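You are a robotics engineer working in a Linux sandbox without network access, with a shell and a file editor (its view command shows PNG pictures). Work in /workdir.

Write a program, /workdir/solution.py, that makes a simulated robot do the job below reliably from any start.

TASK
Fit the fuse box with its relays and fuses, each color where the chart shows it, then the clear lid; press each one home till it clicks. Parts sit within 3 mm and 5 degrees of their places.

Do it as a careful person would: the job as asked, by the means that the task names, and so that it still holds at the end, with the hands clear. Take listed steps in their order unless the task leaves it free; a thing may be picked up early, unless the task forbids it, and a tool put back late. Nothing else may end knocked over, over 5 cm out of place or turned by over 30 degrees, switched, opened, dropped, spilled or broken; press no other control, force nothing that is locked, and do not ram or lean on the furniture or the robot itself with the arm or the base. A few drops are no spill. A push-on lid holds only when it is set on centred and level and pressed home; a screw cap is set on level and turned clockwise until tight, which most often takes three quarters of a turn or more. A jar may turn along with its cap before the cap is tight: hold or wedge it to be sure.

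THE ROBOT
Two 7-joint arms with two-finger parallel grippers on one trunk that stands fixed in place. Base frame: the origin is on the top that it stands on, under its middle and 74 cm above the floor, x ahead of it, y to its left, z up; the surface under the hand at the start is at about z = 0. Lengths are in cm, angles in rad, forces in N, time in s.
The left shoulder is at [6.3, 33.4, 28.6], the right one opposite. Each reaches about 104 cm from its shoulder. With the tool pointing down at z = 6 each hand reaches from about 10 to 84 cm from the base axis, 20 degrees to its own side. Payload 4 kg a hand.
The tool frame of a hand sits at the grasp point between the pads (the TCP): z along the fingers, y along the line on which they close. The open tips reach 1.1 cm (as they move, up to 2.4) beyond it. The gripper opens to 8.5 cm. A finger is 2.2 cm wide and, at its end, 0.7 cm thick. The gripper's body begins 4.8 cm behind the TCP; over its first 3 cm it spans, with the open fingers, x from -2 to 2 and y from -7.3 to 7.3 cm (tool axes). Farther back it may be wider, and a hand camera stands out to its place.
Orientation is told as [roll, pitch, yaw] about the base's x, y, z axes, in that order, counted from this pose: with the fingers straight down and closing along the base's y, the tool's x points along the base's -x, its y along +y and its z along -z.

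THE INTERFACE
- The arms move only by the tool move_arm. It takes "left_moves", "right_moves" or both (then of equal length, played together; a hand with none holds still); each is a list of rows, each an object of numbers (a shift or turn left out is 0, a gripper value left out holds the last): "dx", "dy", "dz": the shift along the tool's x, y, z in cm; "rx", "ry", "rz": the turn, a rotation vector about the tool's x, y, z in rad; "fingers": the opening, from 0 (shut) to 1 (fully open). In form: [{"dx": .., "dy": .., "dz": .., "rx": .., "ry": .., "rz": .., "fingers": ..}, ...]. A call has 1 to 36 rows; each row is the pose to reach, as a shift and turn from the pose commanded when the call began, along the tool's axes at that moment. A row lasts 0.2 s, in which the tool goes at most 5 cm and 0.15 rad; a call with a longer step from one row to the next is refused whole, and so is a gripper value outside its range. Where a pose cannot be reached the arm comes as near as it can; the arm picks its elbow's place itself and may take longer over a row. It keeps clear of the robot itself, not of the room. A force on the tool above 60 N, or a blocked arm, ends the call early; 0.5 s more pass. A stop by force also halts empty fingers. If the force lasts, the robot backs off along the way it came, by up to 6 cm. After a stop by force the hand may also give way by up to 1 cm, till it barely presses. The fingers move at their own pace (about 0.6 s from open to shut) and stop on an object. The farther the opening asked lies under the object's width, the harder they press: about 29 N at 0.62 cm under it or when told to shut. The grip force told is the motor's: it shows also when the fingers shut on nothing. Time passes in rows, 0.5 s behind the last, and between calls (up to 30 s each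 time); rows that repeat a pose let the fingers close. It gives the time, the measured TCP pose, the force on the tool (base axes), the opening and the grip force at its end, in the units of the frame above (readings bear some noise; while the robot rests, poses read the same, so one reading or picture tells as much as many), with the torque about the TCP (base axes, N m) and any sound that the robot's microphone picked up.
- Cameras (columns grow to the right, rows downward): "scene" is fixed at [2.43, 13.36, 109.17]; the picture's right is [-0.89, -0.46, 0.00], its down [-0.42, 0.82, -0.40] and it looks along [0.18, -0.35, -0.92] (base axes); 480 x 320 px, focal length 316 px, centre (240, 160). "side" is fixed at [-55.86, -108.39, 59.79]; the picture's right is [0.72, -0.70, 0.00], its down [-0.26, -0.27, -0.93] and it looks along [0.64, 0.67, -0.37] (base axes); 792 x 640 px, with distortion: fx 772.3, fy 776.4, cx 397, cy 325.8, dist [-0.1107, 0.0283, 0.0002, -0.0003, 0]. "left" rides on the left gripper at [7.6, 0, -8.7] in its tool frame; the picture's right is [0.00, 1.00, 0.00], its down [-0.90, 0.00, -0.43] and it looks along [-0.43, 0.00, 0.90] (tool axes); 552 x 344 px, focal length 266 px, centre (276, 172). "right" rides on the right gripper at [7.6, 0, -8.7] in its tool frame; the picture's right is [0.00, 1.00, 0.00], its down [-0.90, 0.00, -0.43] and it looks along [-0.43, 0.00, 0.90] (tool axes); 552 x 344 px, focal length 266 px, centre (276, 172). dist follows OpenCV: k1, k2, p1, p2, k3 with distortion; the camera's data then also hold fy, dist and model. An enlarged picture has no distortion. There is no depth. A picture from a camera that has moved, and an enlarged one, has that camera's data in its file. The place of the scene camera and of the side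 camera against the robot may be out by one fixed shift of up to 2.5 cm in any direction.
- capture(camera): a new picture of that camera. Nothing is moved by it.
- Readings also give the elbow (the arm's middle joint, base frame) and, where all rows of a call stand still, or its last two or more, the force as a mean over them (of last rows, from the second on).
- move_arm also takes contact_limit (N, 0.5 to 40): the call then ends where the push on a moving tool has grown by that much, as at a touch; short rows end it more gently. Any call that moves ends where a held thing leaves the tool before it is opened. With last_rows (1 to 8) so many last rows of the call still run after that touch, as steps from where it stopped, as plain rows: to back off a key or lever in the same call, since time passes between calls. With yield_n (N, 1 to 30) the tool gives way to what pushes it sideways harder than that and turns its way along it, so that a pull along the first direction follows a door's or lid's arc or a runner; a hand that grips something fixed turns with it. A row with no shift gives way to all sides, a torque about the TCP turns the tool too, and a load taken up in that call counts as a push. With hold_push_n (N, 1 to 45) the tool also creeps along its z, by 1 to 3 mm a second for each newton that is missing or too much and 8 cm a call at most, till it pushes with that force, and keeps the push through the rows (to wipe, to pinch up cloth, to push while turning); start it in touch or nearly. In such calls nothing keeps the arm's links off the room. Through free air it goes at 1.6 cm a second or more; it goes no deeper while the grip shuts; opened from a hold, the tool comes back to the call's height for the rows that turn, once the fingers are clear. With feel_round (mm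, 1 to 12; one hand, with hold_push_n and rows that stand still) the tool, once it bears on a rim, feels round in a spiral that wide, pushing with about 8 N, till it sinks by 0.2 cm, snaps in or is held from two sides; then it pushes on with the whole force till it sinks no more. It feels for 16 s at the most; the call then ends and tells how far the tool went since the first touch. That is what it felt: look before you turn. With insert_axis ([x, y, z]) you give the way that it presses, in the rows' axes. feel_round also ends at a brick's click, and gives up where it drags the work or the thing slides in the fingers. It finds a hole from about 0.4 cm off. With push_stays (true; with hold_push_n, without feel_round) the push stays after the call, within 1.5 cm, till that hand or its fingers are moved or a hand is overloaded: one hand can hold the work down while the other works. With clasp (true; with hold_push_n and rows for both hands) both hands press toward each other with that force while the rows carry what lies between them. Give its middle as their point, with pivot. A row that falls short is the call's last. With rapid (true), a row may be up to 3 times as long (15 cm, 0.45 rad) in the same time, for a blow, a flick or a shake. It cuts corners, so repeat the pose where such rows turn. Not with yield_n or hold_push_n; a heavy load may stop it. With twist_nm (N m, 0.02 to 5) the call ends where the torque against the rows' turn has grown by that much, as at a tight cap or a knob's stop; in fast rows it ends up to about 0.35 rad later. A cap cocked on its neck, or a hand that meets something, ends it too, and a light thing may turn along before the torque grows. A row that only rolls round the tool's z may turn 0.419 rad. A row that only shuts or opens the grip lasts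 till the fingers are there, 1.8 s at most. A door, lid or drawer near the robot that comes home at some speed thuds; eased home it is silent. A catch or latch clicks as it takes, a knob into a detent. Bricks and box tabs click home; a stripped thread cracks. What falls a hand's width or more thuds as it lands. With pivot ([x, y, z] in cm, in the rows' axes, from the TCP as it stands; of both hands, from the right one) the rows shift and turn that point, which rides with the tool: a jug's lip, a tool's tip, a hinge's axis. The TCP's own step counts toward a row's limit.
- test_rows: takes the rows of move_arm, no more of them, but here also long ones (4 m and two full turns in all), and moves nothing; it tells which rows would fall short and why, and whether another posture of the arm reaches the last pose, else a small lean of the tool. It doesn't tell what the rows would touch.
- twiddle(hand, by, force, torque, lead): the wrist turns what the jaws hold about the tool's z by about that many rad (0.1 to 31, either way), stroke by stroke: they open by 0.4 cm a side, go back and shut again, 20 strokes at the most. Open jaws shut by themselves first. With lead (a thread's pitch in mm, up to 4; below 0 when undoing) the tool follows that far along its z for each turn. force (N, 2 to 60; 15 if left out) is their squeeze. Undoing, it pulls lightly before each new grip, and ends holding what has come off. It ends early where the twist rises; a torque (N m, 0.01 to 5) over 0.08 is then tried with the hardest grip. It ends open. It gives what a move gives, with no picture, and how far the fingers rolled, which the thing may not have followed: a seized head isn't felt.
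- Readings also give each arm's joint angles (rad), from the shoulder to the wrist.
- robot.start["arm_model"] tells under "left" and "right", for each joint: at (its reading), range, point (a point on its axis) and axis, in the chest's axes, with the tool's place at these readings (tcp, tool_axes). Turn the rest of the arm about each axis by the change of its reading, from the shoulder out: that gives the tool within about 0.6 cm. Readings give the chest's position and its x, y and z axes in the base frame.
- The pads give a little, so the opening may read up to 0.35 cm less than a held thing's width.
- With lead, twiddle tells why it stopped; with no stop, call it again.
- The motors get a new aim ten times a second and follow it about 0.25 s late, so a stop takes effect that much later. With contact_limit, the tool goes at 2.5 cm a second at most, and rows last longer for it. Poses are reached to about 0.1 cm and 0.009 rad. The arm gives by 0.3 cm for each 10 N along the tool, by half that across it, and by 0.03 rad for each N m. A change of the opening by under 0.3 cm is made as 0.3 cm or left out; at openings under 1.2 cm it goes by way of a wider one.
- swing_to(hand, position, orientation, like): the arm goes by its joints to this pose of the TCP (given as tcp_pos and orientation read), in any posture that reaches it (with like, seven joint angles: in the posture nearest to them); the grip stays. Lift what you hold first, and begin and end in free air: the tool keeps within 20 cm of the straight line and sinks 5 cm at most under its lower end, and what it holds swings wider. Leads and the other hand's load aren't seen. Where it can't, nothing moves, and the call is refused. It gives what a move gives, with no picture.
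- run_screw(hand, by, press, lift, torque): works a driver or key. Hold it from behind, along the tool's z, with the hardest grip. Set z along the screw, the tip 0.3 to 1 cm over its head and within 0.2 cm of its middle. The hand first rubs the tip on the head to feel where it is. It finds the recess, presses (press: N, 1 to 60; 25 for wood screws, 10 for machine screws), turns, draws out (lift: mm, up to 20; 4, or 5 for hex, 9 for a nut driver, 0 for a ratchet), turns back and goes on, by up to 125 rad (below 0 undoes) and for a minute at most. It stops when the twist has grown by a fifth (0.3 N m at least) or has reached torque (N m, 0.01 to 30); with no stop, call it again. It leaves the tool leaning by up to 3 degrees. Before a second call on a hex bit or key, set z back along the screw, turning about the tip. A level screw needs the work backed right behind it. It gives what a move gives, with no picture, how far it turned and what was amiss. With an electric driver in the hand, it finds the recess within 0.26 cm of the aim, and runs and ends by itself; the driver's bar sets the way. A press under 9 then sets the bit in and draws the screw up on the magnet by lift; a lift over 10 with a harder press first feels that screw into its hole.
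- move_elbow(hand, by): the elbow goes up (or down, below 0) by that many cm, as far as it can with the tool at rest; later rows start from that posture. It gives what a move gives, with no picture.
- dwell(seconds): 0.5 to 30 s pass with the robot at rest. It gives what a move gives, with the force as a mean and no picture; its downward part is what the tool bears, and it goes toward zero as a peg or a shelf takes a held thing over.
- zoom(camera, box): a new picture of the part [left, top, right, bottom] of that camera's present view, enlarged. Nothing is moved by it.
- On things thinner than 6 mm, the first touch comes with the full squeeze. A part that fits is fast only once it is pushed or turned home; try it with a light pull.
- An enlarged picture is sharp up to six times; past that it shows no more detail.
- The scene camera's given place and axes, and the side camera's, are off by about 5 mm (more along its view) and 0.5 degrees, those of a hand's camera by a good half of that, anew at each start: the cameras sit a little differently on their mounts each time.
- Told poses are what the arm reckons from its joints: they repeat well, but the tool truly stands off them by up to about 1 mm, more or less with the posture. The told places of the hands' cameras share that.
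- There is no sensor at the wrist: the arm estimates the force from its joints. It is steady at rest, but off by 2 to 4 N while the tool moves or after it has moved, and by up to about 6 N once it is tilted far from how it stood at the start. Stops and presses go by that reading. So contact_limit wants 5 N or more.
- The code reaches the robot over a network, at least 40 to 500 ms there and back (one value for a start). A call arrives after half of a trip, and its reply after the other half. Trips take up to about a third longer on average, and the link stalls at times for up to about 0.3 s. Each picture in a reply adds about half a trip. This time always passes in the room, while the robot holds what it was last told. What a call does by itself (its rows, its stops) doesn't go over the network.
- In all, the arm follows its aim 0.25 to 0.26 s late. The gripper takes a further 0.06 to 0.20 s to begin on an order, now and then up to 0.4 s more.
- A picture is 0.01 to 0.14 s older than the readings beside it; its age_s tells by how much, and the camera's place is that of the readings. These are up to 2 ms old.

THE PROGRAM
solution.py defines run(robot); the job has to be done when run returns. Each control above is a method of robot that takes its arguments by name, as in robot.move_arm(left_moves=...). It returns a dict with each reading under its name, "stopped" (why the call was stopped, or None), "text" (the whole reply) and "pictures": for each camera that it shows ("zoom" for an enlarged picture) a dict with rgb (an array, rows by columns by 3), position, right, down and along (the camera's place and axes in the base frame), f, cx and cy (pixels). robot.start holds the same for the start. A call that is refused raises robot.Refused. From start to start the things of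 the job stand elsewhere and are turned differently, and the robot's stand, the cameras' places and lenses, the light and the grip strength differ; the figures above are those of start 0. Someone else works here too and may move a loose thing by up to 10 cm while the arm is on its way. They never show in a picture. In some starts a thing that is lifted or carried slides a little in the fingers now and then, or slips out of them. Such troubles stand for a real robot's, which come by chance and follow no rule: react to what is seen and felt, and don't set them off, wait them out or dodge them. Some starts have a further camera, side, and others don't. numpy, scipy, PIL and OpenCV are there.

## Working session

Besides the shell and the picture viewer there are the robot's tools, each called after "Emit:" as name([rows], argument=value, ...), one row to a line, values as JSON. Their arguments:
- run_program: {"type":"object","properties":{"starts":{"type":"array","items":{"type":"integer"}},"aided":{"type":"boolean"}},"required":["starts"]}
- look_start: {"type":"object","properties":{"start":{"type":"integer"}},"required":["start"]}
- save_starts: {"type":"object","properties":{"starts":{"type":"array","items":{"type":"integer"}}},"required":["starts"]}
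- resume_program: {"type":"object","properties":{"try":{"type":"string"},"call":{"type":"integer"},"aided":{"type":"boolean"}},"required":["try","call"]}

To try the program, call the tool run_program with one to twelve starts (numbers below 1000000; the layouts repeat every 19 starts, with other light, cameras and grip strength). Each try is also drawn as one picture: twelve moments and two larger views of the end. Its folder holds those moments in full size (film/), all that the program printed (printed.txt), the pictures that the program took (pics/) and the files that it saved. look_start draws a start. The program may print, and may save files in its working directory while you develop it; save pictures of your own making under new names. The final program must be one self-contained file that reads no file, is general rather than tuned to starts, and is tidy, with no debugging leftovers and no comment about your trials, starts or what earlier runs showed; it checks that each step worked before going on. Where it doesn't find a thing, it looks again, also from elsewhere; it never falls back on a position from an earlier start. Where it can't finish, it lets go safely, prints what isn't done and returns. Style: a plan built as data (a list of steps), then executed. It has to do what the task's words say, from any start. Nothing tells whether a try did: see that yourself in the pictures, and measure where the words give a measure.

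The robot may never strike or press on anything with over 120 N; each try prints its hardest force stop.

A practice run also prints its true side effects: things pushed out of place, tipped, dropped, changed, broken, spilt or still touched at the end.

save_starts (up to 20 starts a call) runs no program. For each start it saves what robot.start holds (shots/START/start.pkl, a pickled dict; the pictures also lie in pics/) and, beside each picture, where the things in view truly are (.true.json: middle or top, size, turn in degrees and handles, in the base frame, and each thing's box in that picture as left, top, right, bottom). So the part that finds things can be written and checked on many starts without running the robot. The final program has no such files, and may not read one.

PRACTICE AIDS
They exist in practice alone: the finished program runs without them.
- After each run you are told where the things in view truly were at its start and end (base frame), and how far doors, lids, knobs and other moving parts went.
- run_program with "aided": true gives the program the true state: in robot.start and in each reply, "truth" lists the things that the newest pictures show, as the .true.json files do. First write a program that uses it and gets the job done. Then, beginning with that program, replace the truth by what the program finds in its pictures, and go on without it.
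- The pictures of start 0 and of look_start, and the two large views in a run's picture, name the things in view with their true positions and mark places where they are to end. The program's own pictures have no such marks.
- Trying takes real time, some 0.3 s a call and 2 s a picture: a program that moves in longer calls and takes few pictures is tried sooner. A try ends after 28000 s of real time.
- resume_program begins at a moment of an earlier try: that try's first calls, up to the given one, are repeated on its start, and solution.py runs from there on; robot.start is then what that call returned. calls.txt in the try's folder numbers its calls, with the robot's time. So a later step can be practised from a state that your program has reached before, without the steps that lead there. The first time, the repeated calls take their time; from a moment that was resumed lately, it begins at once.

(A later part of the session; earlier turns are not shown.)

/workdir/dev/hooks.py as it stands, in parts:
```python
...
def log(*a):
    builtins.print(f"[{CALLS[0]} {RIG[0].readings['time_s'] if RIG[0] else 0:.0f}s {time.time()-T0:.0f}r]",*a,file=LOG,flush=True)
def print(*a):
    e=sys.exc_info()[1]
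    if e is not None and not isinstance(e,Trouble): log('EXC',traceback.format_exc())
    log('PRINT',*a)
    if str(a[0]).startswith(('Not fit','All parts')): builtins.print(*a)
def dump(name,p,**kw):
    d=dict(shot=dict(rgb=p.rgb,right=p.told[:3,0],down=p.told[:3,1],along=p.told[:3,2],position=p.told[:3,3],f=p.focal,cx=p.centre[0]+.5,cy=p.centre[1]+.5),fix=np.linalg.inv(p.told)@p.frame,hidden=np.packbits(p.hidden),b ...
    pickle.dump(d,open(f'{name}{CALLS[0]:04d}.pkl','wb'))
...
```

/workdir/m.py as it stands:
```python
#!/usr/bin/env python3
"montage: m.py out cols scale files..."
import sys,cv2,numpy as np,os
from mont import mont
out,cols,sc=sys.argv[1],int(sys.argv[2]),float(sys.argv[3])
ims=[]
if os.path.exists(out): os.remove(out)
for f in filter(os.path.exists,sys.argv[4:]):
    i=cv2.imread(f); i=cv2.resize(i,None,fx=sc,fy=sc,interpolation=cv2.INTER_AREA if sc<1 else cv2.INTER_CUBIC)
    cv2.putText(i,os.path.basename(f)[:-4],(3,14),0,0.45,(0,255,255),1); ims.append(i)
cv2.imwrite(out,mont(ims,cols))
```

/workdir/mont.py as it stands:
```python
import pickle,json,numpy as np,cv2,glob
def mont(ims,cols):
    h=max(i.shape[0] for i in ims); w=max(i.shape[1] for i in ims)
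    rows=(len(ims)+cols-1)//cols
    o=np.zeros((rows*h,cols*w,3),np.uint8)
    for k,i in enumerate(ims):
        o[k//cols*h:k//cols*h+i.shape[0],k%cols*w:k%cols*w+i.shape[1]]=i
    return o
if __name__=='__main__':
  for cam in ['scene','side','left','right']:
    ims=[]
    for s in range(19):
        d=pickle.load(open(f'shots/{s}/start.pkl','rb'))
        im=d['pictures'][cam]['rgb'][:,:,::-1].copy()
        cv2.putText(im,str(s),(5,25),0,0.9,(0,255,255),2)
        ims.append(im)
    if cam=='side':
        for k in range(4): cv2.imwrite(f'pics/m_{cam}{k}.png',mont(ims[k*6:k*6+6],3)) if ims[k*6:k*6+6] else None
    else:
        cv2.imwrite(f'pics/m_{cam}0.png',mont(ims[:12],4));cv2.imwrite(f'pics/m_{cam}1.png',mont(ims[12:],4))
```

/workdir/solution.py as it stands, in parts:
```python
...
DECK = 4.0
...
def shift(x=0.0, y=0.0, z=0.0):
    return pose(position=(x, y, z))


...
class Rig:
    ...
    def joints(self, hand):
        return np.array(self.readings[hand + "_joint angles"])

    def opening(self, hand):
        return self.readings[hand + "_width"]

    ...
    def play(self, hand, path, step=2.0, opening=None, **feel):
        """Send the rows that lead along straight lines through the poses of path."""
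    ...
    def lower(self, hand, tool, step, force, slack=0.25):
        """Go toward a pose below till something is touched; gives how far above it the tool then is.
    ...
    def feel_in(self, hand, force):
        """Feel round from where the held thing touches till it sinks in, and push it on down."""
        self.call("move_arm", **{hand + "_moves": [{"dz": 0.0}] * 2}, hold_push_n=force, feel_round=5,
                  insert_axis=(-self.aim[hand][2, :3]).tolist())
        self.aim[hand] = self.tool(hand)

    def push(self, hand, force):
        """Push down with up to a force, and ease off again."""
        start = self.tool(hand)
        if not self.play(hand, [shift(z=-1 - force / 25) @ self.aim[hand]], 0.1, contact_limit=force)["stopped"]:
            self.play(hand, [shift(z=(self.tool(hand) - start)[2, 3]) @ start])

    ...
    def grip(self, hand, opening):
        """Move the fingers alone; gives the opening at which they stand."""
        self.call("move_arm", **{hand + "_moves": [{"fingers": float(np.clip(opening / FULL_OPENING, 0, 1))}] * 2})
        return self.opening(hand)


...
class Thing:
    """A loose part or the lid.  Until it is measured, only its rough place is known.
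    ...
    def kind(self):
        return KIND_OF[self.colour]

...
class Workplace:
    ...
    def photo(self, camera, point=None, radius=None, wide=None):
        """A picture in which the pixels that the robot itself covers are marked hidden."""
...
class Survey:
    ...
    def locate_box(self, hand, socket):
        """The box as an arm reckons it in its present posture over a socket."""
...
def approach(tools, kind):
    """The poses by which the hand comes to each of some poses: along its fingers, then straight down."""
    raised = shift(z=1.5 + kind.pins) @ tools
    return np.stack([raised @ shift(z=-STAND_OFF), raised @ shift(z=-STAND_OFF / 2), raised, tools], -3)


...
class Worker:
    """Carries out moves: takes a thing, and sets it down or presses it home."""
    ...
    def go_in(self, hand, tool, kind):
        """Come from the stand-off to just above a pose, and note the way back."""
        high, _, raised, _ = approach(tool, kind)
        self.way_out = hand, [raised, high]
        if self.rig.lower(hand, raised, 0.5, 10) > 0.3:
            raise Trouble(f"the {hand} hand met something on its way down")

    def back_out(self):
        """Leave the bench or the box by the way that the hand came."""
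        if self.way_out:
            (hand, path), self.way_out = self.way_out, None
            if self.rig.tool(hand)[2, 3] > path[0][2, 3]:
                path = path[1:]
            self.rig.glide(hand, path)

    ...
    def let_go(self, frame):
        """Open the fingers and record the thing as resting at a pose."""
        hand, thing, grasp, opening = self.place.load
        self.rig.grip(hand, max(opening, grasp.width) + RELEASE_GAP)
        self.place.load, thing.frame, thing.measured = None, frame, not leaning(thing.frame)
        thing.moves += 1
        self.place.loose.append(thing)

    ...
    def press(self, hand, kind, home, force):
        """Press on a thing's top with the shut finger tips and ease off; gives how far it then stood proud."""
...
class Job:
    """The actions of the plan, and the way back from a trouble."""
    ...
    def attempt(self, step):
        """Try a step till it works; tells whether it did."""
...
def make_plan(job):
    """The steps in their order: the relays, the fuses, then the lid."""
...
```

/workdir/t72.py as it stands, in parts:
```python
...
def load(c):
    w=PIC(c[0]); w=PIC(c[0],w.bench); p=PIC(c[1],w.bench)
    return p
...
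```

View /workdir/pics/a.png

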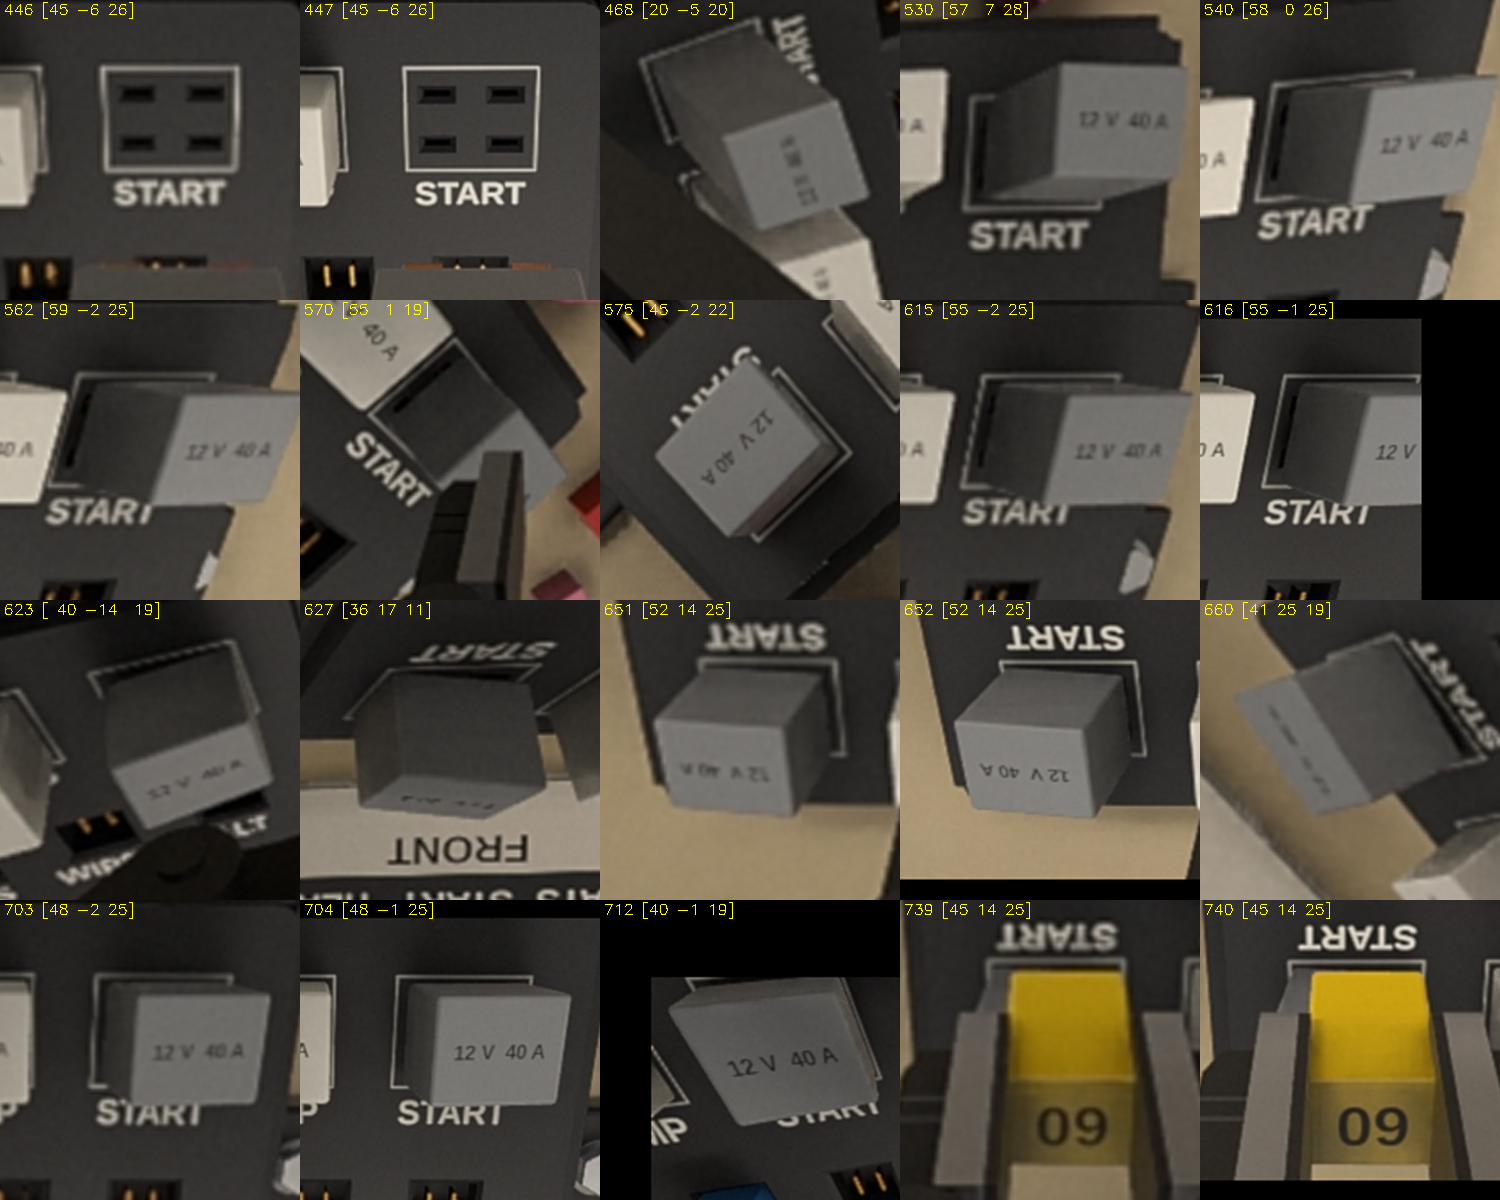

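```bash
cd /workdir; ls dev; ls runs/036_start164/pics | awk -F_ '$1>=420 && $1<=470' | grep png | tr '\n' ' '; R=runs/036_start164/pics; python3 m.py pics/a.png 3 0.95 $(ls $R/*.png | awk -F'[/_]' '{n=$(NF-1)+0; if ((n>=438 && n<=449) || n==394 || n==395) print}' | sort -t/ -k4 -n)
```

```text
base.py
c1.pkl
c2.pkl
collect.py
e1.py
e2.py
e3.py
exp1.py
hooks.py
kin.py
p1.py
p2.py
p3.py
puts.pkl
r1.py
r2.py
r3.py
r4.py
r5.py
r6.py
r7.py
r8.py
rf_13_0_0a.pkl
rf_13_10_0b.pkl
x.py
423_left.png 424_zoom.png 431_left.png 439_left.png 440_zoom.png 446_left.png 447_zoom.png 457_left.png 458_zoom.png 461_left.png 462_zoom.png 468_left.png 
```

View /workdir/pics/a.png

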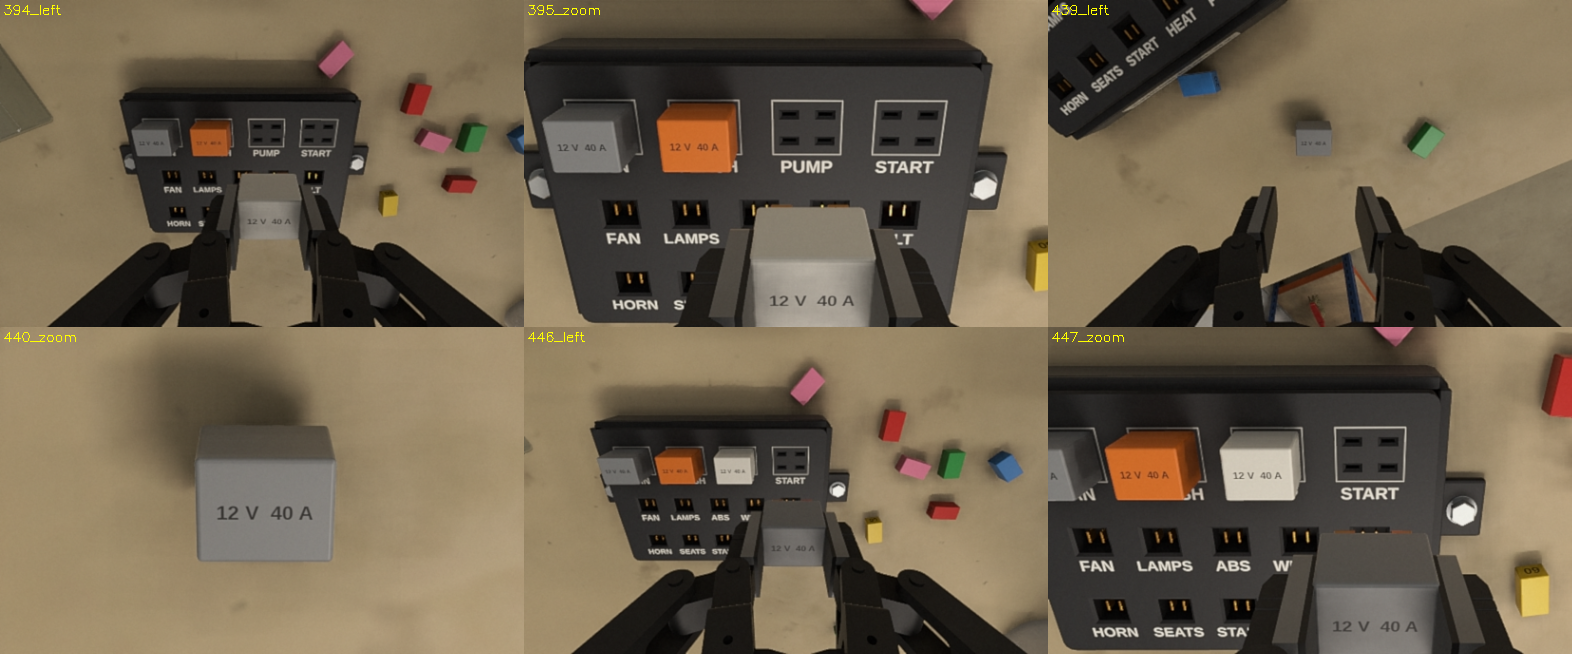

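```bash
cd /workdir; python3 - <<'P'
import glob,re
# duration of the calls after each locate_box zoom (set_in), to find long feel_in calls
for d in sorted(glob.glob('runs/03[3-6]_*')):
    L=[l.split() for l in open(d+'/calls.txt')]
    t=[float(l[1]) for l in L]
    long=[(i+1,round(t[i]-t[i-1],1)) for i in range(4,len(L)) if L[i][3]=='move_arm' and t[i]-t[i-1]>8 and L[i-1][3]=='move_arm' and L[i-2][3]=='move_arm' and 'zoom' in (L[i-3][3],L[i-4][3])]
    print(d[5:],long)
P
```

```text
033_start130 [(142, 8.2)]
033_start131 [(122, 8.6), (384, 17.2)]
033_start132 []
033_start133 [(288, 9.2)]
033_start134 []
033_start135 [(286, 17.4), (1346, 8.8)]
033_start136 []
033_start137 [(303, 8.3)]
033_start138 [(152, 17.4), (267, 17.4)]
033_start139 [(165, 17.3)]
033_start140 [(848, 9.9)]
033_start141 []
034_start142 [(151, 9.0), (267, 8.6)]
034_start143 []
034_start144 []
034_start145 [(118, 17.5)]
034_start146 [(310, 17.3)]
034_start147 [(175, 14.7), (815, 8.3)]
034_start148 []
035_start149 [(140, 10.3)]
035_start150 [(135, 10.7), (184, 17.3)]
035_start151 [(197, 8.8)]
035_start152 [(799, 12.5)]
035_start153 [(254, 9.8)]
035_start154 []
035_start155 [(320, 8.1)]
035_start156 []
035_start157 []
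035_start158 []
036_start159 [(159, 8.8)]
036_start160 [(809, 10.5)]
036_start161 [(158, 8.2)]
036_start162 [(148, 8.7)]
036_start163 []
036_start164 [(122, 14.2), (404, 17.2), (829, 17.2)]
036_start165 [(229, 17.4), (888, 11.5)]
036_start166 []
036_start167 []
036_start168 []
036_start169 []
036_start170 [(176, 9.1)]
```

```bash
cd /workdir; cat dev/hooks.py; cat dev/base.py | head -60; python3 -c "
import json;d=json.load(open('shots/0/pics/000_scene.true.json')) if __import__('os').path.exists('shots/0/pics/000_scene.true.json') else None;print(str(d)[:900])"
cat > dev/s1.py <<'P'
def run(robot):
    print(robot.start["text"])
    print({k: v for k, v in robot.start.items() if k not in ("text", "pictures", "arm_model", "truth")})
P
./mk dev/s1.py
```

```text
import pickle, time, sys, types, traceback, builtins
LOG=open('log.txt','w'); T0=time.time(); RIG=[None]; CALLS=[0]
np.set_printoptions(precision=2,suppress=True,linewidth=250)
def log(*a):
    builtins.print(f"[{CALLS[0]} {RIG[0].readings['time_s'] if RIG[0] else 0:.0f}s {time.time()-T0:.0f}r]",*a,file=LOG,flush=True)
def print(*a):
    e=sys.exc_info()[1]
    if e is not None and not isinstance(e,Trouble): log('EXC',traceback.format_exc())
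    log('PRINT',*a)
    if str(a[0]).startswith(('Not fit','All parts')): builtins.print(*a)
def dump(name,p,**kw):
    d=dict(shot=dict(rgb=p.rgb,right=p.told[:3,0],down=p.told[:3,1],along=p.told[:3,2],position=p.told[:3,3],f=p.focal,cx=p.centre[0]+.5,cy=p.centre[1]+.5),fix=np.linalg.inv(p.told)@p.frame,hidden=np.packbits(p.hidden),bench=p.bench,truth=getattr(RIG[0],'truth',None),**kw)
    pickle.dump(d,open(f'{name}{CALLS[0]:04d}.pkl','wb'))
def true_frame(t):
    k=KIND_OF['black' if 'lid' in t['name'] else t['name'].split()[0]]
    if k is LID: return planar(*t['centre'][:2],np.radians(t['yaw']),t['centre'][2]+2.05)
    return shift(*t['centre'])@turn('z',np.radians(t['yaw']))@turn('x',np.radians(t['tilt']))@shift(z=k.pins/2)
def terr(frame):
    c=[t for t in getattr(RIG[0],'truth',None) or [] if t['name'].split()[-1] in ('fuse','relay','lid')]
    if not c: return ''
    t=min(c,key=lambda t:np.linalg.norm(true_frame(t)[:3,3]-frame[:3,3])); T=true_frame(t)
    return f"| true {t['name']} d={(frame-T)[:3,3]} zz={frame[:3,2]@T[:3,2]:.3f} xx={frame[:3,0]@T[:3,0]:.3f} tilt={t['tilt']}"
def register():
    m=types.ModuleType(__name__); m.__dict__.update(globals()); sys.modules[__name__]=m
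def checkpoint(job):
    rig=job.rig; r,rig.robot=rig.robot,None; rd=rig.readings; rig.readings={k:v for k,v in rd.items() if k not in('pictures','truth')}
    pickle.dump((CALLS[0],job),open(f'state{CALLS[0]:04d}.pkl','wb')); rig.robot,rig.readings=r,rd
def restore(f,robot):
    register(); CALLS[0],job=pickle.load(open(f,'rb')); job.rig.robot=robot; RIG[0]=job.rig; JOB[0]=job; return job
def hook(cls,name):
    old=getattr(cls,name)
    def deco(f):
        setattr(cls,name,lambda self,*a,**k:f(lambda:old(self,*a,**k),self,*a,**k))
    return deco
JOB=[None]
@hook(Job,'__init__')
def _(old,self,robot): old(); RIG[0]=self.rig; JOB[0]=self; register()
@hook(Rig,'call')
def _(old,self,control,**a):
    try: r=old()
    except Trouble as e: log('  refused',control,str(e)[-60:]); raise
    CALLS[0]+=1
    if time.time()-T0>7000: log('TIMEOUT'); raise SystemError('dev timeout')
    if 'truth' in r: self.truth=r['truth']
    if r.get('heard'): log('  heard',r['heard'])
    if r['stopped'] and 'changed by as much' not in r['stopped'] and 'sank and bears' not in r['stopped']: log('  stopped',r['stopped'][:150])
    return r
@hook(Rig,'lower')
def _(old,self,hand,tool,step,force,*a):
    n=CALLS[0]; h=old()
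    if force!=10 or h>.15 or CALLS[0]>n+1: log(f'  lower {force} h={h:.2f} calls={CALLS[0]-n}')
    return h
@hook(Rig,'grip')
def _(old,self,hand,o):
    w=old()
    if o==0: log('  grip',w)
    return w
@hook(Rig,'check')
def _(old,self,hand,aim,reply):
    try: old()
    except Trouble: log('  MISS',hand,difference(aim,self.tool(hand)),self.tool(hand)[:3,3],self.joints(hand),reply[hand+'_contact_force'],[l for l in reply['text'].split('\n') if 'reach' in l]); raise
def _push(old,self,hand,force):
    T=self.tool(hand); old(); log('  push/feel',force,'went',difference(T,self.tool(hand))[:3],'z',round(self.tool(hand)[2,3],2),'w',self.opening(hand),self.clicked,self.readings[hand+'_contact_force'],(self.readings['stopped'] or '-')[29:60])
hook(Rig,'push')(_push); hook(Rig,'feel_in')(_push)
@hook(Job,'attempt')
def _(old,self,step):
    log('STEP',step.name); checkpoint(self); return old()
@hook(Job,'read_chart')
def _(old,self): old(); log(list(self.colours.values())[1:],self.place.chart[:2,3],np.degrees(heading(self.place.chart)))
@hook(Survey,'calibrate')
def _(old,self,h): old(); log(h,self.place.box[:2,3],np.degrees(heading(self.place.box)),100*difference(np.eye(4),self.rig.fix[h]))
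@hook(Survey,'note')
def _(old,self,p,*a):
    before={t:(t.frame,t.measured) for t in self.place.loose}; old()
    new=[t for t in self.place.loose if t not in before]; gone=[t for t in before if t not in self.place.loose]
    moved=[t for t in self.place.loose if t in before and before[t][1] and not t.measured]
    f=lambda ts:[(t.colour,*t.position.round(1).tolist()) for t in ts]
    if new or gone or moved: log('  note',*a,'new',f(new),'gone',f(gone),'moved',f(moved))
    if (new or gone or moved) and (self.place.fitted or self.place.load): dump('note',p,box=self.place.box,chart=self.place.chart,fitted=[(t.colour,t.frame) for t in self.place.fitted.values()])
_measure=measure
QUIET=[False]
_free=measure_freely
def measure_freely(ps,colour,point,taken,rng):
    QUIET[0]=True
    try: r=_free(ps,colour,point,taken,rng)
    finally: QUIET[0]=False
    log(f'  FREE {colour} fit={r[1]:.2f}',r[0][:3,3],r[0][2,:3],terr(r[0]))
    for i,p in enumerate(ps): dump(f'free{CALLS[0]:04d}_{i}',p,colour=colour,point=point,taken=taken,box=JOB[0].place.box)
    return r
def measure(p,colour,point,ground,known=None):
    r=_measure(p,colour,point,ground,known)
    if QUIET[0]: return r
    log(f'  measure {colour} fit={r[1]:.2f} certain={r[2]}',r[0] is not None and terr(r[0]))
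    if r[1]<.42 or (r[0] is not None and ' zz=1.000' not in terr(r[0]) and ' zz=0.99' not in terr(r[0]) and terr(r[0])): dump('meas',p,colour=colour,point=point,ground=ground,known=known)
    return r
_face=face_colour
def face_colour(p,colour,frame):
    c=_face(p,colour,frame)
    if c!=colour: log('  COLOUR',colour,'->',c); dump('face',p,colour=colour,frame=frame)
    return c
@hook(Survey,'locate_box')
def _(old,self,hand,so):
    b=old(); B=self.boxes.get(hand,self.place.box); log('  box',(b-B)[:2,3],round(np.degrees(wrap(heading(b)-heading(B))),2),'same' if b is B else '',terr(self.rig.tool(hand)@self.place.load.grasp.held)); return b
@hook(Worker,'carry_out')
def _(old,self,t,m,so=None):
    log('MOVE',t,t.position,m.hand,'->',m.goal[:3,3],'up' if m.goal[2,2]>.9 else 'side',f'cost {m.cost:.1f} slant {np.arccos(-m.grasp.tool[2,2].clip(-1,1)):.2f} w {m.grasp.width}'); old()
_lid=measure_lid
def measure_lid(ps,point,box,rng):
    r=_lid(ps,point,box,rng)
    log(f'  LID fit={r[1]:.2f}',r[0][:3,3],r[0][2,:3],carry(r[0],(0,0,-2.05)),[(t['centre'],t['tilt']) for t in getattr(RIG[0],'truth',[]) if 'lid' in t['name']])
    for i,p in enumerate(ps): dump(f'lid{CALLS[0]:04d}_{i}',p,point=point,box=box)
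    return r
import pickle, time
LOG=open('log.txt','w')
def log(*a): print(*a,file=LOG,flush=True)
np.set_printoptions(precision=3,suppress=True,linewidth=200)
def dump(name,p,rig,cam,**kw):
    d=dict(shot=dict(rgb=p.rgb,right=p.told[:3,0],down=p.told[:3,1],along=p.told[:3,2],position=p.told[:3,3],f=p.focal,cx=p.centre[0]+.5,cy=p.centre[1]+.5),fix=np.linalg.inv(p.told)@p.frame,hidden=np.packbits(p.hidden),cam=cam,bench=p.bench,**kw)
    if cam in HANDS: d.update(tool=rig.tool(cam),opening=rig.opening(cam))
    pickle.dump(d,open(name+'.pkl','wb'))
def true_frame(t):
    k=KIND_OF['black' if 'lid' in t['name'] else t['name'].split()[0]]
    if k is LID: return planar(*t['centre'][:2],np.radians(t['yaw']),t['centre'][2]+2.05)
    return shift(*t['centre'])@turn('z',np.radians(t['yaw']))@turn('x',np.radians(t['tilt']))@shift(z=k.pins/2)
def setup(robot):
    rig=Rig(robot); place=Workplace(rig); sv=Survey(place)
    for h in HANDS:
        T=rig.tool(h); rig.glide(h,[shift(z=max(0.1,33-T[2,3]))@T],opening=3)
    for h in HANDS: place.park(h)
    sv.find_box_and_chart()
    for h in HANDS:
        sv.calibrate(h); log(h,place.box[:2,3],heading(place.box),difference(np.eye(4),rig.fix[h]),rig.readings['time_s'])
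    colours=sv.read_chart(); log(colours,place.chart[:2,3],np.degrees(heading(place.chart)))
    place.doubt=0
    for h in HANDS: place.park(h)
    sv.align_scene(); log('scene',difference(np.eye(4),rig.fix['scene']))
    return rig,place,sv

_note=Survey.note
NOTES=[0]
def note(self,p):
    before=set(self.place.loose); _note(self,p); NOTES[0]+=1
    new=[t for t in self.place.loose if t not in before]; gone=[t for t in before if t not in self.place.loose]
    tr=getattr(self.rig,'truth',None)
    bad=[t for t in new if tr is not None and not any((t.colour in u['name'] or t.kind is LID and 'lid' in u['name']) and np.linalg.norm(u['centre'][:2]-t.position[:2])<2.5 for u in tr)]
    if new or gone: log('  note',NOTES[0],'new',[(t.colour,*t.position.round(1).tolist()) for t in new],'gone',[(t.colour,*t.position.round(1).tolist()) for t in gone],'BAD' if bad else '',[str(t) for t in bad])
    if bad or gone: dump(f'note{NOTES[0]:03d}',p,self.rig,'any',box=self.place.box,chart=self.place.chart,truth=tr)
Survey.note=note

import sys, types
CALLS=[0]
def register():
    m=types.ModuleType(__name__); m.__dict__.update(globals()); sys.modules[__name__]=m
def checkpoint(rig,obj):
    r,rig.robot=rig.robot,None; rd=rig.readings; rig.readings={k:v for k,v in rd.items() if k not in('pictures','truth')}
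    last=rig.__dict__.pop('last',None)
    pickle.dump((CALLS[0],obj),open(f'state{CALLS[0]:04d}.pkl','wb')); rig.robot,rig.readings=r,rd
    log('checkpoint',CALLS[0])
def restore(f):
    register(); CALLS[0],obj=pickle.load(open(f,'rb')); return obj
_call0=Rig.call
def call0(self,control,**a):
    try: r=_call0(self,control,**a)
    except Trouble as e:
        log('REFUSED',e,a); raise
    CALLS[0]+=1
    if 'truth' in r: self.truth=r['truth']
    if control in('move_arm','swing_to'): self.last=r
    return r
Rig.call=call0
{'time_s': 0.0, 'things': [{'name': 'green fuse', 'centre': [32.4, -30.2, 0.7], 'size': [1.7, 1.4, 2.9], 'yaw': 127.0, 'tilt': 90, 'foot_top_z': [0.0, 1.4], 'box': [222, 142, 230, 148]}, {'name': 'pink fuse', 'centre': [36.0, -22.3, 0.7], 'size': [1.7, 1.4, 2.9], 'yaw': 175.0, 'tilt': 90, 'foot_top_z': [0.0, 1.4], 'box': [204, 153, 212, 163]}, {'name': 'red fuse', 'centre': [19.4, -8.3, 0.7], 'size': [1.7, 1.4, 2.9], 'yaw': 96.0, 'tilt': 90, 'foot_top_z': [0.0, 1.4], 'box': [225, 206, 234, 214]}, {'name': 'blue fuse', 'centre': [16.8, -57.3, 0.7], 'size': [1.7, 1.4, 2.9], 'yaw': -128.0, 'tilt': 90, 'foot_top_z': [0.0, 1.4], 'box': [287, 104, 295, 112]}, {'name': 'yellow fuse', 'centre': [14.9, -0.5, 0.7], 'size': [1.7, 1.4, 2.9], 'yaw': 38.0, 'tilt': 90, 'foot_top_z': [0.0, 1.4], 'box': [227, 230, 233, 240]}, {'name': 'blue fuse', 'centre': [44.5, -45.3, 0.7], 'size': [1.7, 1.4, 2.9], 'y
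```

Emit:
resume_program(try="036_start164", call=404, aided=true)

```text
start 164: the program ran to its end; ended at 840 s after 0 calls; force stops 0; side effects: none; picture: runs/037_start164/film.png
truly, at the start (base frame, cm): green fuse middle [27.0, 2.5, 0.7], turned 175.0 degrees; pink fuse middle [31.7, 3.4, 0.7], turned -108.0 degrees; red fuse middle [27.0, 8.8, 0.7], turned 88.0 degrees; blue fuse middle [51.4, 15.4, 0.7], turned -113.0 degrees; yellow fuse middle [34.2, 14.1, 0.7], turned 12.0 degrees; blue fuse middle [21.8, 3.4, 0.7], turned -135.0 degrees; pink fuse middle [43.2, -4.6, 0.7], turned 138.0 degrees; yellow fuse middle [11.4, 7.8, 0.7], turned -152.0 degrees; red fuse middle [34.7, -1.0, 0.7], turned 176.0 degrees; green fuse middle [36.3, 30.1, 0.7], turned -59.0 degrees; gray relay middle [63.1, -3.8, 1.2], turned -57.0 degrees; orange relay middle [48.1, 30.3, 1.2], turned 17.0 degrees; white relay middle [72.3, 30.0, 1.2], turned 126.0 degrees; gray relay middle [61.0, 23.5, 1.2], turned 61.0 degrees; clear lid middle [84.8, -2.3, 2.9], turned 19.0 degrees; fuse chart middle [55.7, -25.5, 13.3], turned -177.0 degrees
truly, at the end (base frame, cm): green fuse middle [25.1, 6.7, 0.7], turned 174.0 degrees; pink fuse middle [31.7, 3.4, 0.7], turned -108.0 degrees; red fuse middle [27.0, 9.0, 0.7], turned 82.0 degrees; blue fuse middle [51.4, 15.4, 0.7], turned -113.0 degrees; yellow fuse middle [34.7, 11.5, 0.7], turned 9.0 degrees; blue fuse middle [21.8, 3.4, 0.7], turned -135.0 degrees; pink fuse middle [43.2, -4.6, 0.7], turned 138.0 degrees; yellow fuse middle [11.4, 7.8, 0.7], turned -152.0 degrees; red fuse middle [34.7, -1.0, 0.7], turned 176.0 degrees; green fuse middle [36.3, 30.1, 0.7], turned -59.0 degrees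; gray relay middle [59.2, 1.5, 4.8], turned -180.0 degrees; orange relay middle [26.8, 3.2, 1.2], turned 10.0 degrees; white relay middle [50.0, 24.9, 1.2], turned -105.0 degrees; gray relay middle [43.8, 22.0, 1.8], turned 150.0 degrees; clear lid middle [84.8, -2.3, 2.9], turned 19.0 degrees; fuse chart middle [55.7, -25.5, 13.3], turned -177.0 degrees
time_s: 839.6
left_tcp_pos: [45.07, 1.19, 6.34]
left_orientation: [-0.005, 0.0, 1.572]
left_contact_force: [1.6, 3.7, 9.1]
left_mean force: [0.8, 1.53, 9.38]
left_ft_torque: [0.04, -0.23, 0.18]
left_width: 0.0
left_grasp_force: 23.3
left_joint angles: [0.665, 0.738, -0.028, 1.63, 0.033, 0.771, 0.859]
left_elbow: [28.6, 16.01, 59.69]
right_tcp_pos: [19.17, -49.38, 37.54]
right_orientation: [0.0, 0.0, -2.538]
right_contact_force: [1.3, -1.9, -0.8]
right_mean force: [1.27, -1.91, -0.84]
right_ft_torque: [0.26, 0.24, 0.0]
right_width: 3.68
right_grasp_force: 0.0
right_joint angles: [-0.885, -0.251, 0.01, 1.848, 0.002, 1.543, 1.497]
right_elbow: [-0.98, -25.31, 69.29]
left joints allow a turn about the tool's z of: [2.967, -4.887]
the left tool went since the first touch: [0.46, -0.26, 0.0]
chest position: [-0.01, -0.02, 28.59]
chest axes: [[1.0, 0.0, 0.0001], [0.0, 1.0, 0.0], [-0.0001, 0.0, 1.0]]
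{'stopped': None, 'time_s': 839.6, 'left_tcp_pos': [45.07, 1.19, 6.34], 'left_orientation': [-0.005, 0.0, 1.572], 'left_contact_force': [1.6, 3.7, 9.1], 'left_mean force': [0.8, 1.53, 9.38], 'left_ft_torque': [0.04, -0.23, 0.18], 'left_width': 0.0, 'left_grasp_force': 23.3, 'left_joint angles': [0.665, 0.738, -0.028, 1.63, 0.033, 0.771, 0.859], 'left_elbow': [28.6, 16.01, 59.69], 'right_tcp_pos': [19.17, -49.38, 37.54], 'right_orientation': [0.0, 0.0, -2.538], 'right_contact_force': [1.3, -1.9, -0.8], 'right_mean force': [1.27, -1.91, -0.84], 'right_ft_torque': [0.26, 0.24, 0.0], 'right_width': 3.68, 'right_grasp_force': 0.0, 'right_joint angles': [-0.885, -0.251, 0.01, 1.848, 0.002, 1.543, 1.497], 'right_elbow': [-0.98, -25.31, 69.29], "left joints allow a turn about the tool's z of": [2.967, -4.887], 'the left tool went since the first touch': [0.46, -0.26, 0.0], 'chest position': [-0.01, -0.02, 28.59], 'chest axes': [[1.0, 0.0, 0.0001], [0.0, 1.0, 0.0], [-0.0001, 0.0, 1.0]]}
```

```bash
cd /workdir
cat > dev/s2.py <<'P'
def tr(worker,hand,home,tag):
    wide=worker.place.photo(hand); p=worker.place.photo(hand,home[:3,3],5,wide)
    c=[t for t in worker.rig.truth if t['name'].split()[-1] in('relay','fuse')]
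    t=min(c,key=lambda t:np.linalg.norm(np.array(t['centre'][:2])-home[:2,3]))
    log('TRUE',tag,t['name'],t['centre'],'yaw',t['yaw'],'tilt',t['tilt'],t.get('foot_top_z'))
    dump('seat',p,home=home,box=worker.place.box,tag=tag,t=t)
    return t
N=[0]
OFFS=[(.5,0),(-.5,0),(0,.5),(.8,0),(.5,0),(0,.5)]
def set_in(self, socket, goal):
    rig, place = self.rig, self.place
    hand, thing, grasp, _ = place.load
    box=self.survey.locate_box(hand, socket)
    home = box @ np.linalg.inv(place.box) @ goal
    tool = home @ np.linalg.inv(grasp.held)
    sink = DECK - Thing(thing.colour, home, True).bottom
    self.seatings[socket] = hand, rig.joints(hand), home
    self.go_in(hand, tool, thing.kind)
    rig.clicked = False
    proud = rig.lower(hand, tool, 0.12, 6, sink + 0.3)
    log('EXP',thing,'proud',proud,'sink',sink,'width',grasp.width)
    if MODE(rig)==0:
        off=box[:3,:3]@(*OFFS[N[0]%6],0)
        rig.play(hand,[shift(*off)@rig.aim[hand]],.1)
    else:
        rig.feel_in(hand,24); log('   ',rig.readings['stopped'],[l for l in rig.readings['text'].split('\n') if 'first touch' in l or 'time_s' in l])
    N[0]+=1
    log('   off',(rig.tool(hand)-tool)[:3,3]@box[:3,:3],'F',rig.readings[hand+'_contact_force']@box[:3,:3],'w',rig.opening(hand),rig.clicked)
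    rig.push(hand, thing.kind.push)
    log('   off',(rig.tool(hand)-tool)[:3,3]@box[:3,:3],'F',rig.readings[hand+'_contact_force']@box[:3,:3],'w',rig.opening(hand),rig.clicked)
    self.way_out = hand, approach(rig.tool(hand), thing.kind)[[2, 0]]
    self.let_go(goal); self.back_out()
    t=tr(self,hand,home,'pushed')
    if t['tilt']>1 or not rig.clicked:
        rig.clicked=False
        log('  pressed',self.press(hand,thing.kind,home,26),rig.clicked); self.back_out()
        t=tr(self,hand,home,'pressed')
    if t['tilt']>1:
        rig.grip(hand,grasp.opening); self.go_in(hand,tool,thing.kind); rig.lower(hand,tool,.4,8); rig.grip(hand,0); rig.push(hand,thing.kind.push)
        log('   regrip',(rig.tool(hand)-tool)[:3,3]@box[:3,:3],'w',rig.opening(hand),rig.clicked)
        rig.grip(hand,grasp.opening); self.back_out(); tr(self,hand,home,'regripped')
    place.loose.remove(thing)
    place.fitted[socket] = thing
Worker.set_in=set_in
def MODE(rig): return int(rig.robot.start['left_tcp_pos'][0]*100)%1 if False else M[0]
M=[0]
def run(robot):
    job=Job(robot)
    M[0]=int(job.rig.arms['left'].shoulder[0]*0+len([t for t in robot.start['truth'] if 'chart' in t['name'] and abs(abs(t['yaw'])-90)<35]))
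    log('MODE',M)
    for step in make_plan(job)[:12-2*M[0]]:
        job.attempt(step)
P
./mk dev/hooks.py dev/s2.py
```

```text
(no output)
```

Emit:
run_program(starts=[161,167], aided=true)

```text
start 161: the program ran to its end; ended at 939 s after 436 calls; force stops 0; side effects: none; picture: runs/038_start161/film.png
truly, at the start (base frame, cm): green fuse middle [23.6, -8.6, 0.7], turned -118.0 degrees; pink fuse middle [35.2, -11.5, 0.7], turned 177.0 degrees; red fuse middle [29.1, 23.4, 0.7], turned 135.0 degrees; blue fuse middle [26.2, 6.8, 0.7], turned -61.0 degrees; yellow fuse middle [34.7, 6.8, 0.7], turned 74.0 degrees; blue fuse middle [7.9, 6.5, 0.7], turned 76.0 degrees; pink fuse middle [33.6, 1.0, 0.7], turned 0.0 degrees; yellow fuse middle [25.8, -3.9, 0.7], turned 96.0 degrees; red fuse middle [37.7, 16.6, 0.7], turned 81.0 degrees; green fuse middle [40.8, -5.9, 0.7], turned 116.0 degrees; gray relay middle [72.8, 18.3, 1.2], turned 110.0 degrees; orange relay middle [40.8, 24.2, 1.2], turned -26.0 degrees; white relay middle [81.9, 34.4, 1.2], turned 67.0 degrees; gray relay middle [58.2, -4.3, 1.2], turned 20.0 degrees; clear lid middle [87.6, -2.6, 2.9], turned 79.0 degrees; fuse chart middle [53.0, -27.7, 13.3], turned -173.0 degrees
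truly, at the end (base frame, cm): green fuse middle [23.6, -8.6, 0.7], turned -118.0 degrees; pink fuse middle [35.2, -11.5, 0.7], turned 177.0 degrees; red fuse middle [29.1, 23.4, 0.7], turned 135.0 degrees; blue fuse middle [26.2, 6.8, 0.7], turned -61.0 degrees; yellow fuse middle [34.7, 6.8, 0.7], turned 74.0 degrees; blue fuse middle [7.9, 6.5, 0.7], turned 76.0 degrees; pink fuse middle [55.5, 5.8, 4.7], turned 180.0 degrees; yellow fuse middle [25.8, -3.9, 0.7], turned 96.0 degrees; red fuse middle [37.7, 16.6, 0.7], turned 81.0 degrees; green fuse middle [59.2, 6.2, 4.2], turned -180.0 degrees; gray relay middle [59.2, 1.5, 4.8], turned 180.0 degrees; orange relay middle [54.4, 1.5, 4.8], turned 180.0 degrees; white relay middle [49.6, 1.5, 4.8], turned 180.0 degrees; gray relay middle [43.8, 1.3, 5.8], turned 180.0 degrees; clear lid middle [87.6, -2.6, 2.9], turned 79.0 degrees; fuse chart middle [53.0, -27.7, 13.3], turned -173.0 degrees

start 167: the program ran to its end; ended at 638 s after 280 calls; force stops 0; side effects: none; picture: runs/038_start167/film.png
truly, at the start (base frame, cm): green fuse middle [9.1, -4.1, 0.7], turned 177.0 degrees; pink fuse middle [42.4, 8.3, 0.7], turned 123.0 degrees; red fuse middle [9.5, -18.8, 0.7], turned 19.0 degrees; blue fuse middle [45.8, 2.8, 0.7], turned -178.0 degrees; yellow fuse middle [41.7, 20.1, 0.7], turned 154.0 degrees; blue fuse middle [32.1, -34.4, 0.7], turned -72.0 degrees; pink fuse middle [35.9, -8.7, 0.7], turned -142.0 degrees; yellow fuse middle [37.5, 2.6, 0.7], turned -32.0 degrees; red fuse middle [23.0, -10.7, 0.7], turned -30.0 degrees; green fuse middle [21.7, -2.9, 0.7], turned -153.0 degrees; gray relay middle [15.4, 37.1, 1.2], turned 41.0 degrees; orange relay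 middle [10.8, 13.9, 1.2], turned -66.0 degrees; white relay middle [40.3, 40.7, 1.2], turned -109.0 degrees; gray relay middle [45.2, 27.3, 1.2], turned -118.0 degrees; clear lid middle [39.0, 57.8, 2.9], turned 118.0 degrees; fuse chart middle [63.1, 6.5, 13.3], turned -100.0 degrees
truly, at the end (base frame, cm): green fuse middle [9.1, -4.1, 0.7], turned 177.0 degrees; pink fuse middle [42.4, 8.3, 0.7], turned 123.0 degrees; red fuse middle [9.5, -18.8, 0.7], turned 19.0 degrees; blue fuse middle [45.8, 2.8, 0.7], turned -178.0 degrees; yellow fuse middle [41.7, 20.1, 0.7], turned 154.0 degrees; blue fuse middle [32.1, -34.4, 0.7], turned -72.0 degrees; pink fuse middle [35.9, -8.7, 0.7], turned -142.0 degrees; yellow fuse middle [37.5, 2.6, 0.7], turned -32.0 degrees; red fuse middle [23.0, -10.7, 0.7], turned -30.0 degrees; green fuse middle [21.7, -2.9, 0.7], turned -153.0 degrees; gray relay middle [33.5, 9.8, 4.8], turned -90.0 degrees; orange relay middle [33.5, 19.4, 4.8], turned -90.0 degrees; white relay middle [33.5, 14.6, 4.8], turned -90.0 degrees; gray relay middle [33.5, 24.2, 4.8], turned -90.0 degrees; clear lid middle [39.0, 57.8, 2.9], turned 118.0 degrees; fuse chart middle [63.1, 6.5, 13.3], turned -100.0 degrees
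```

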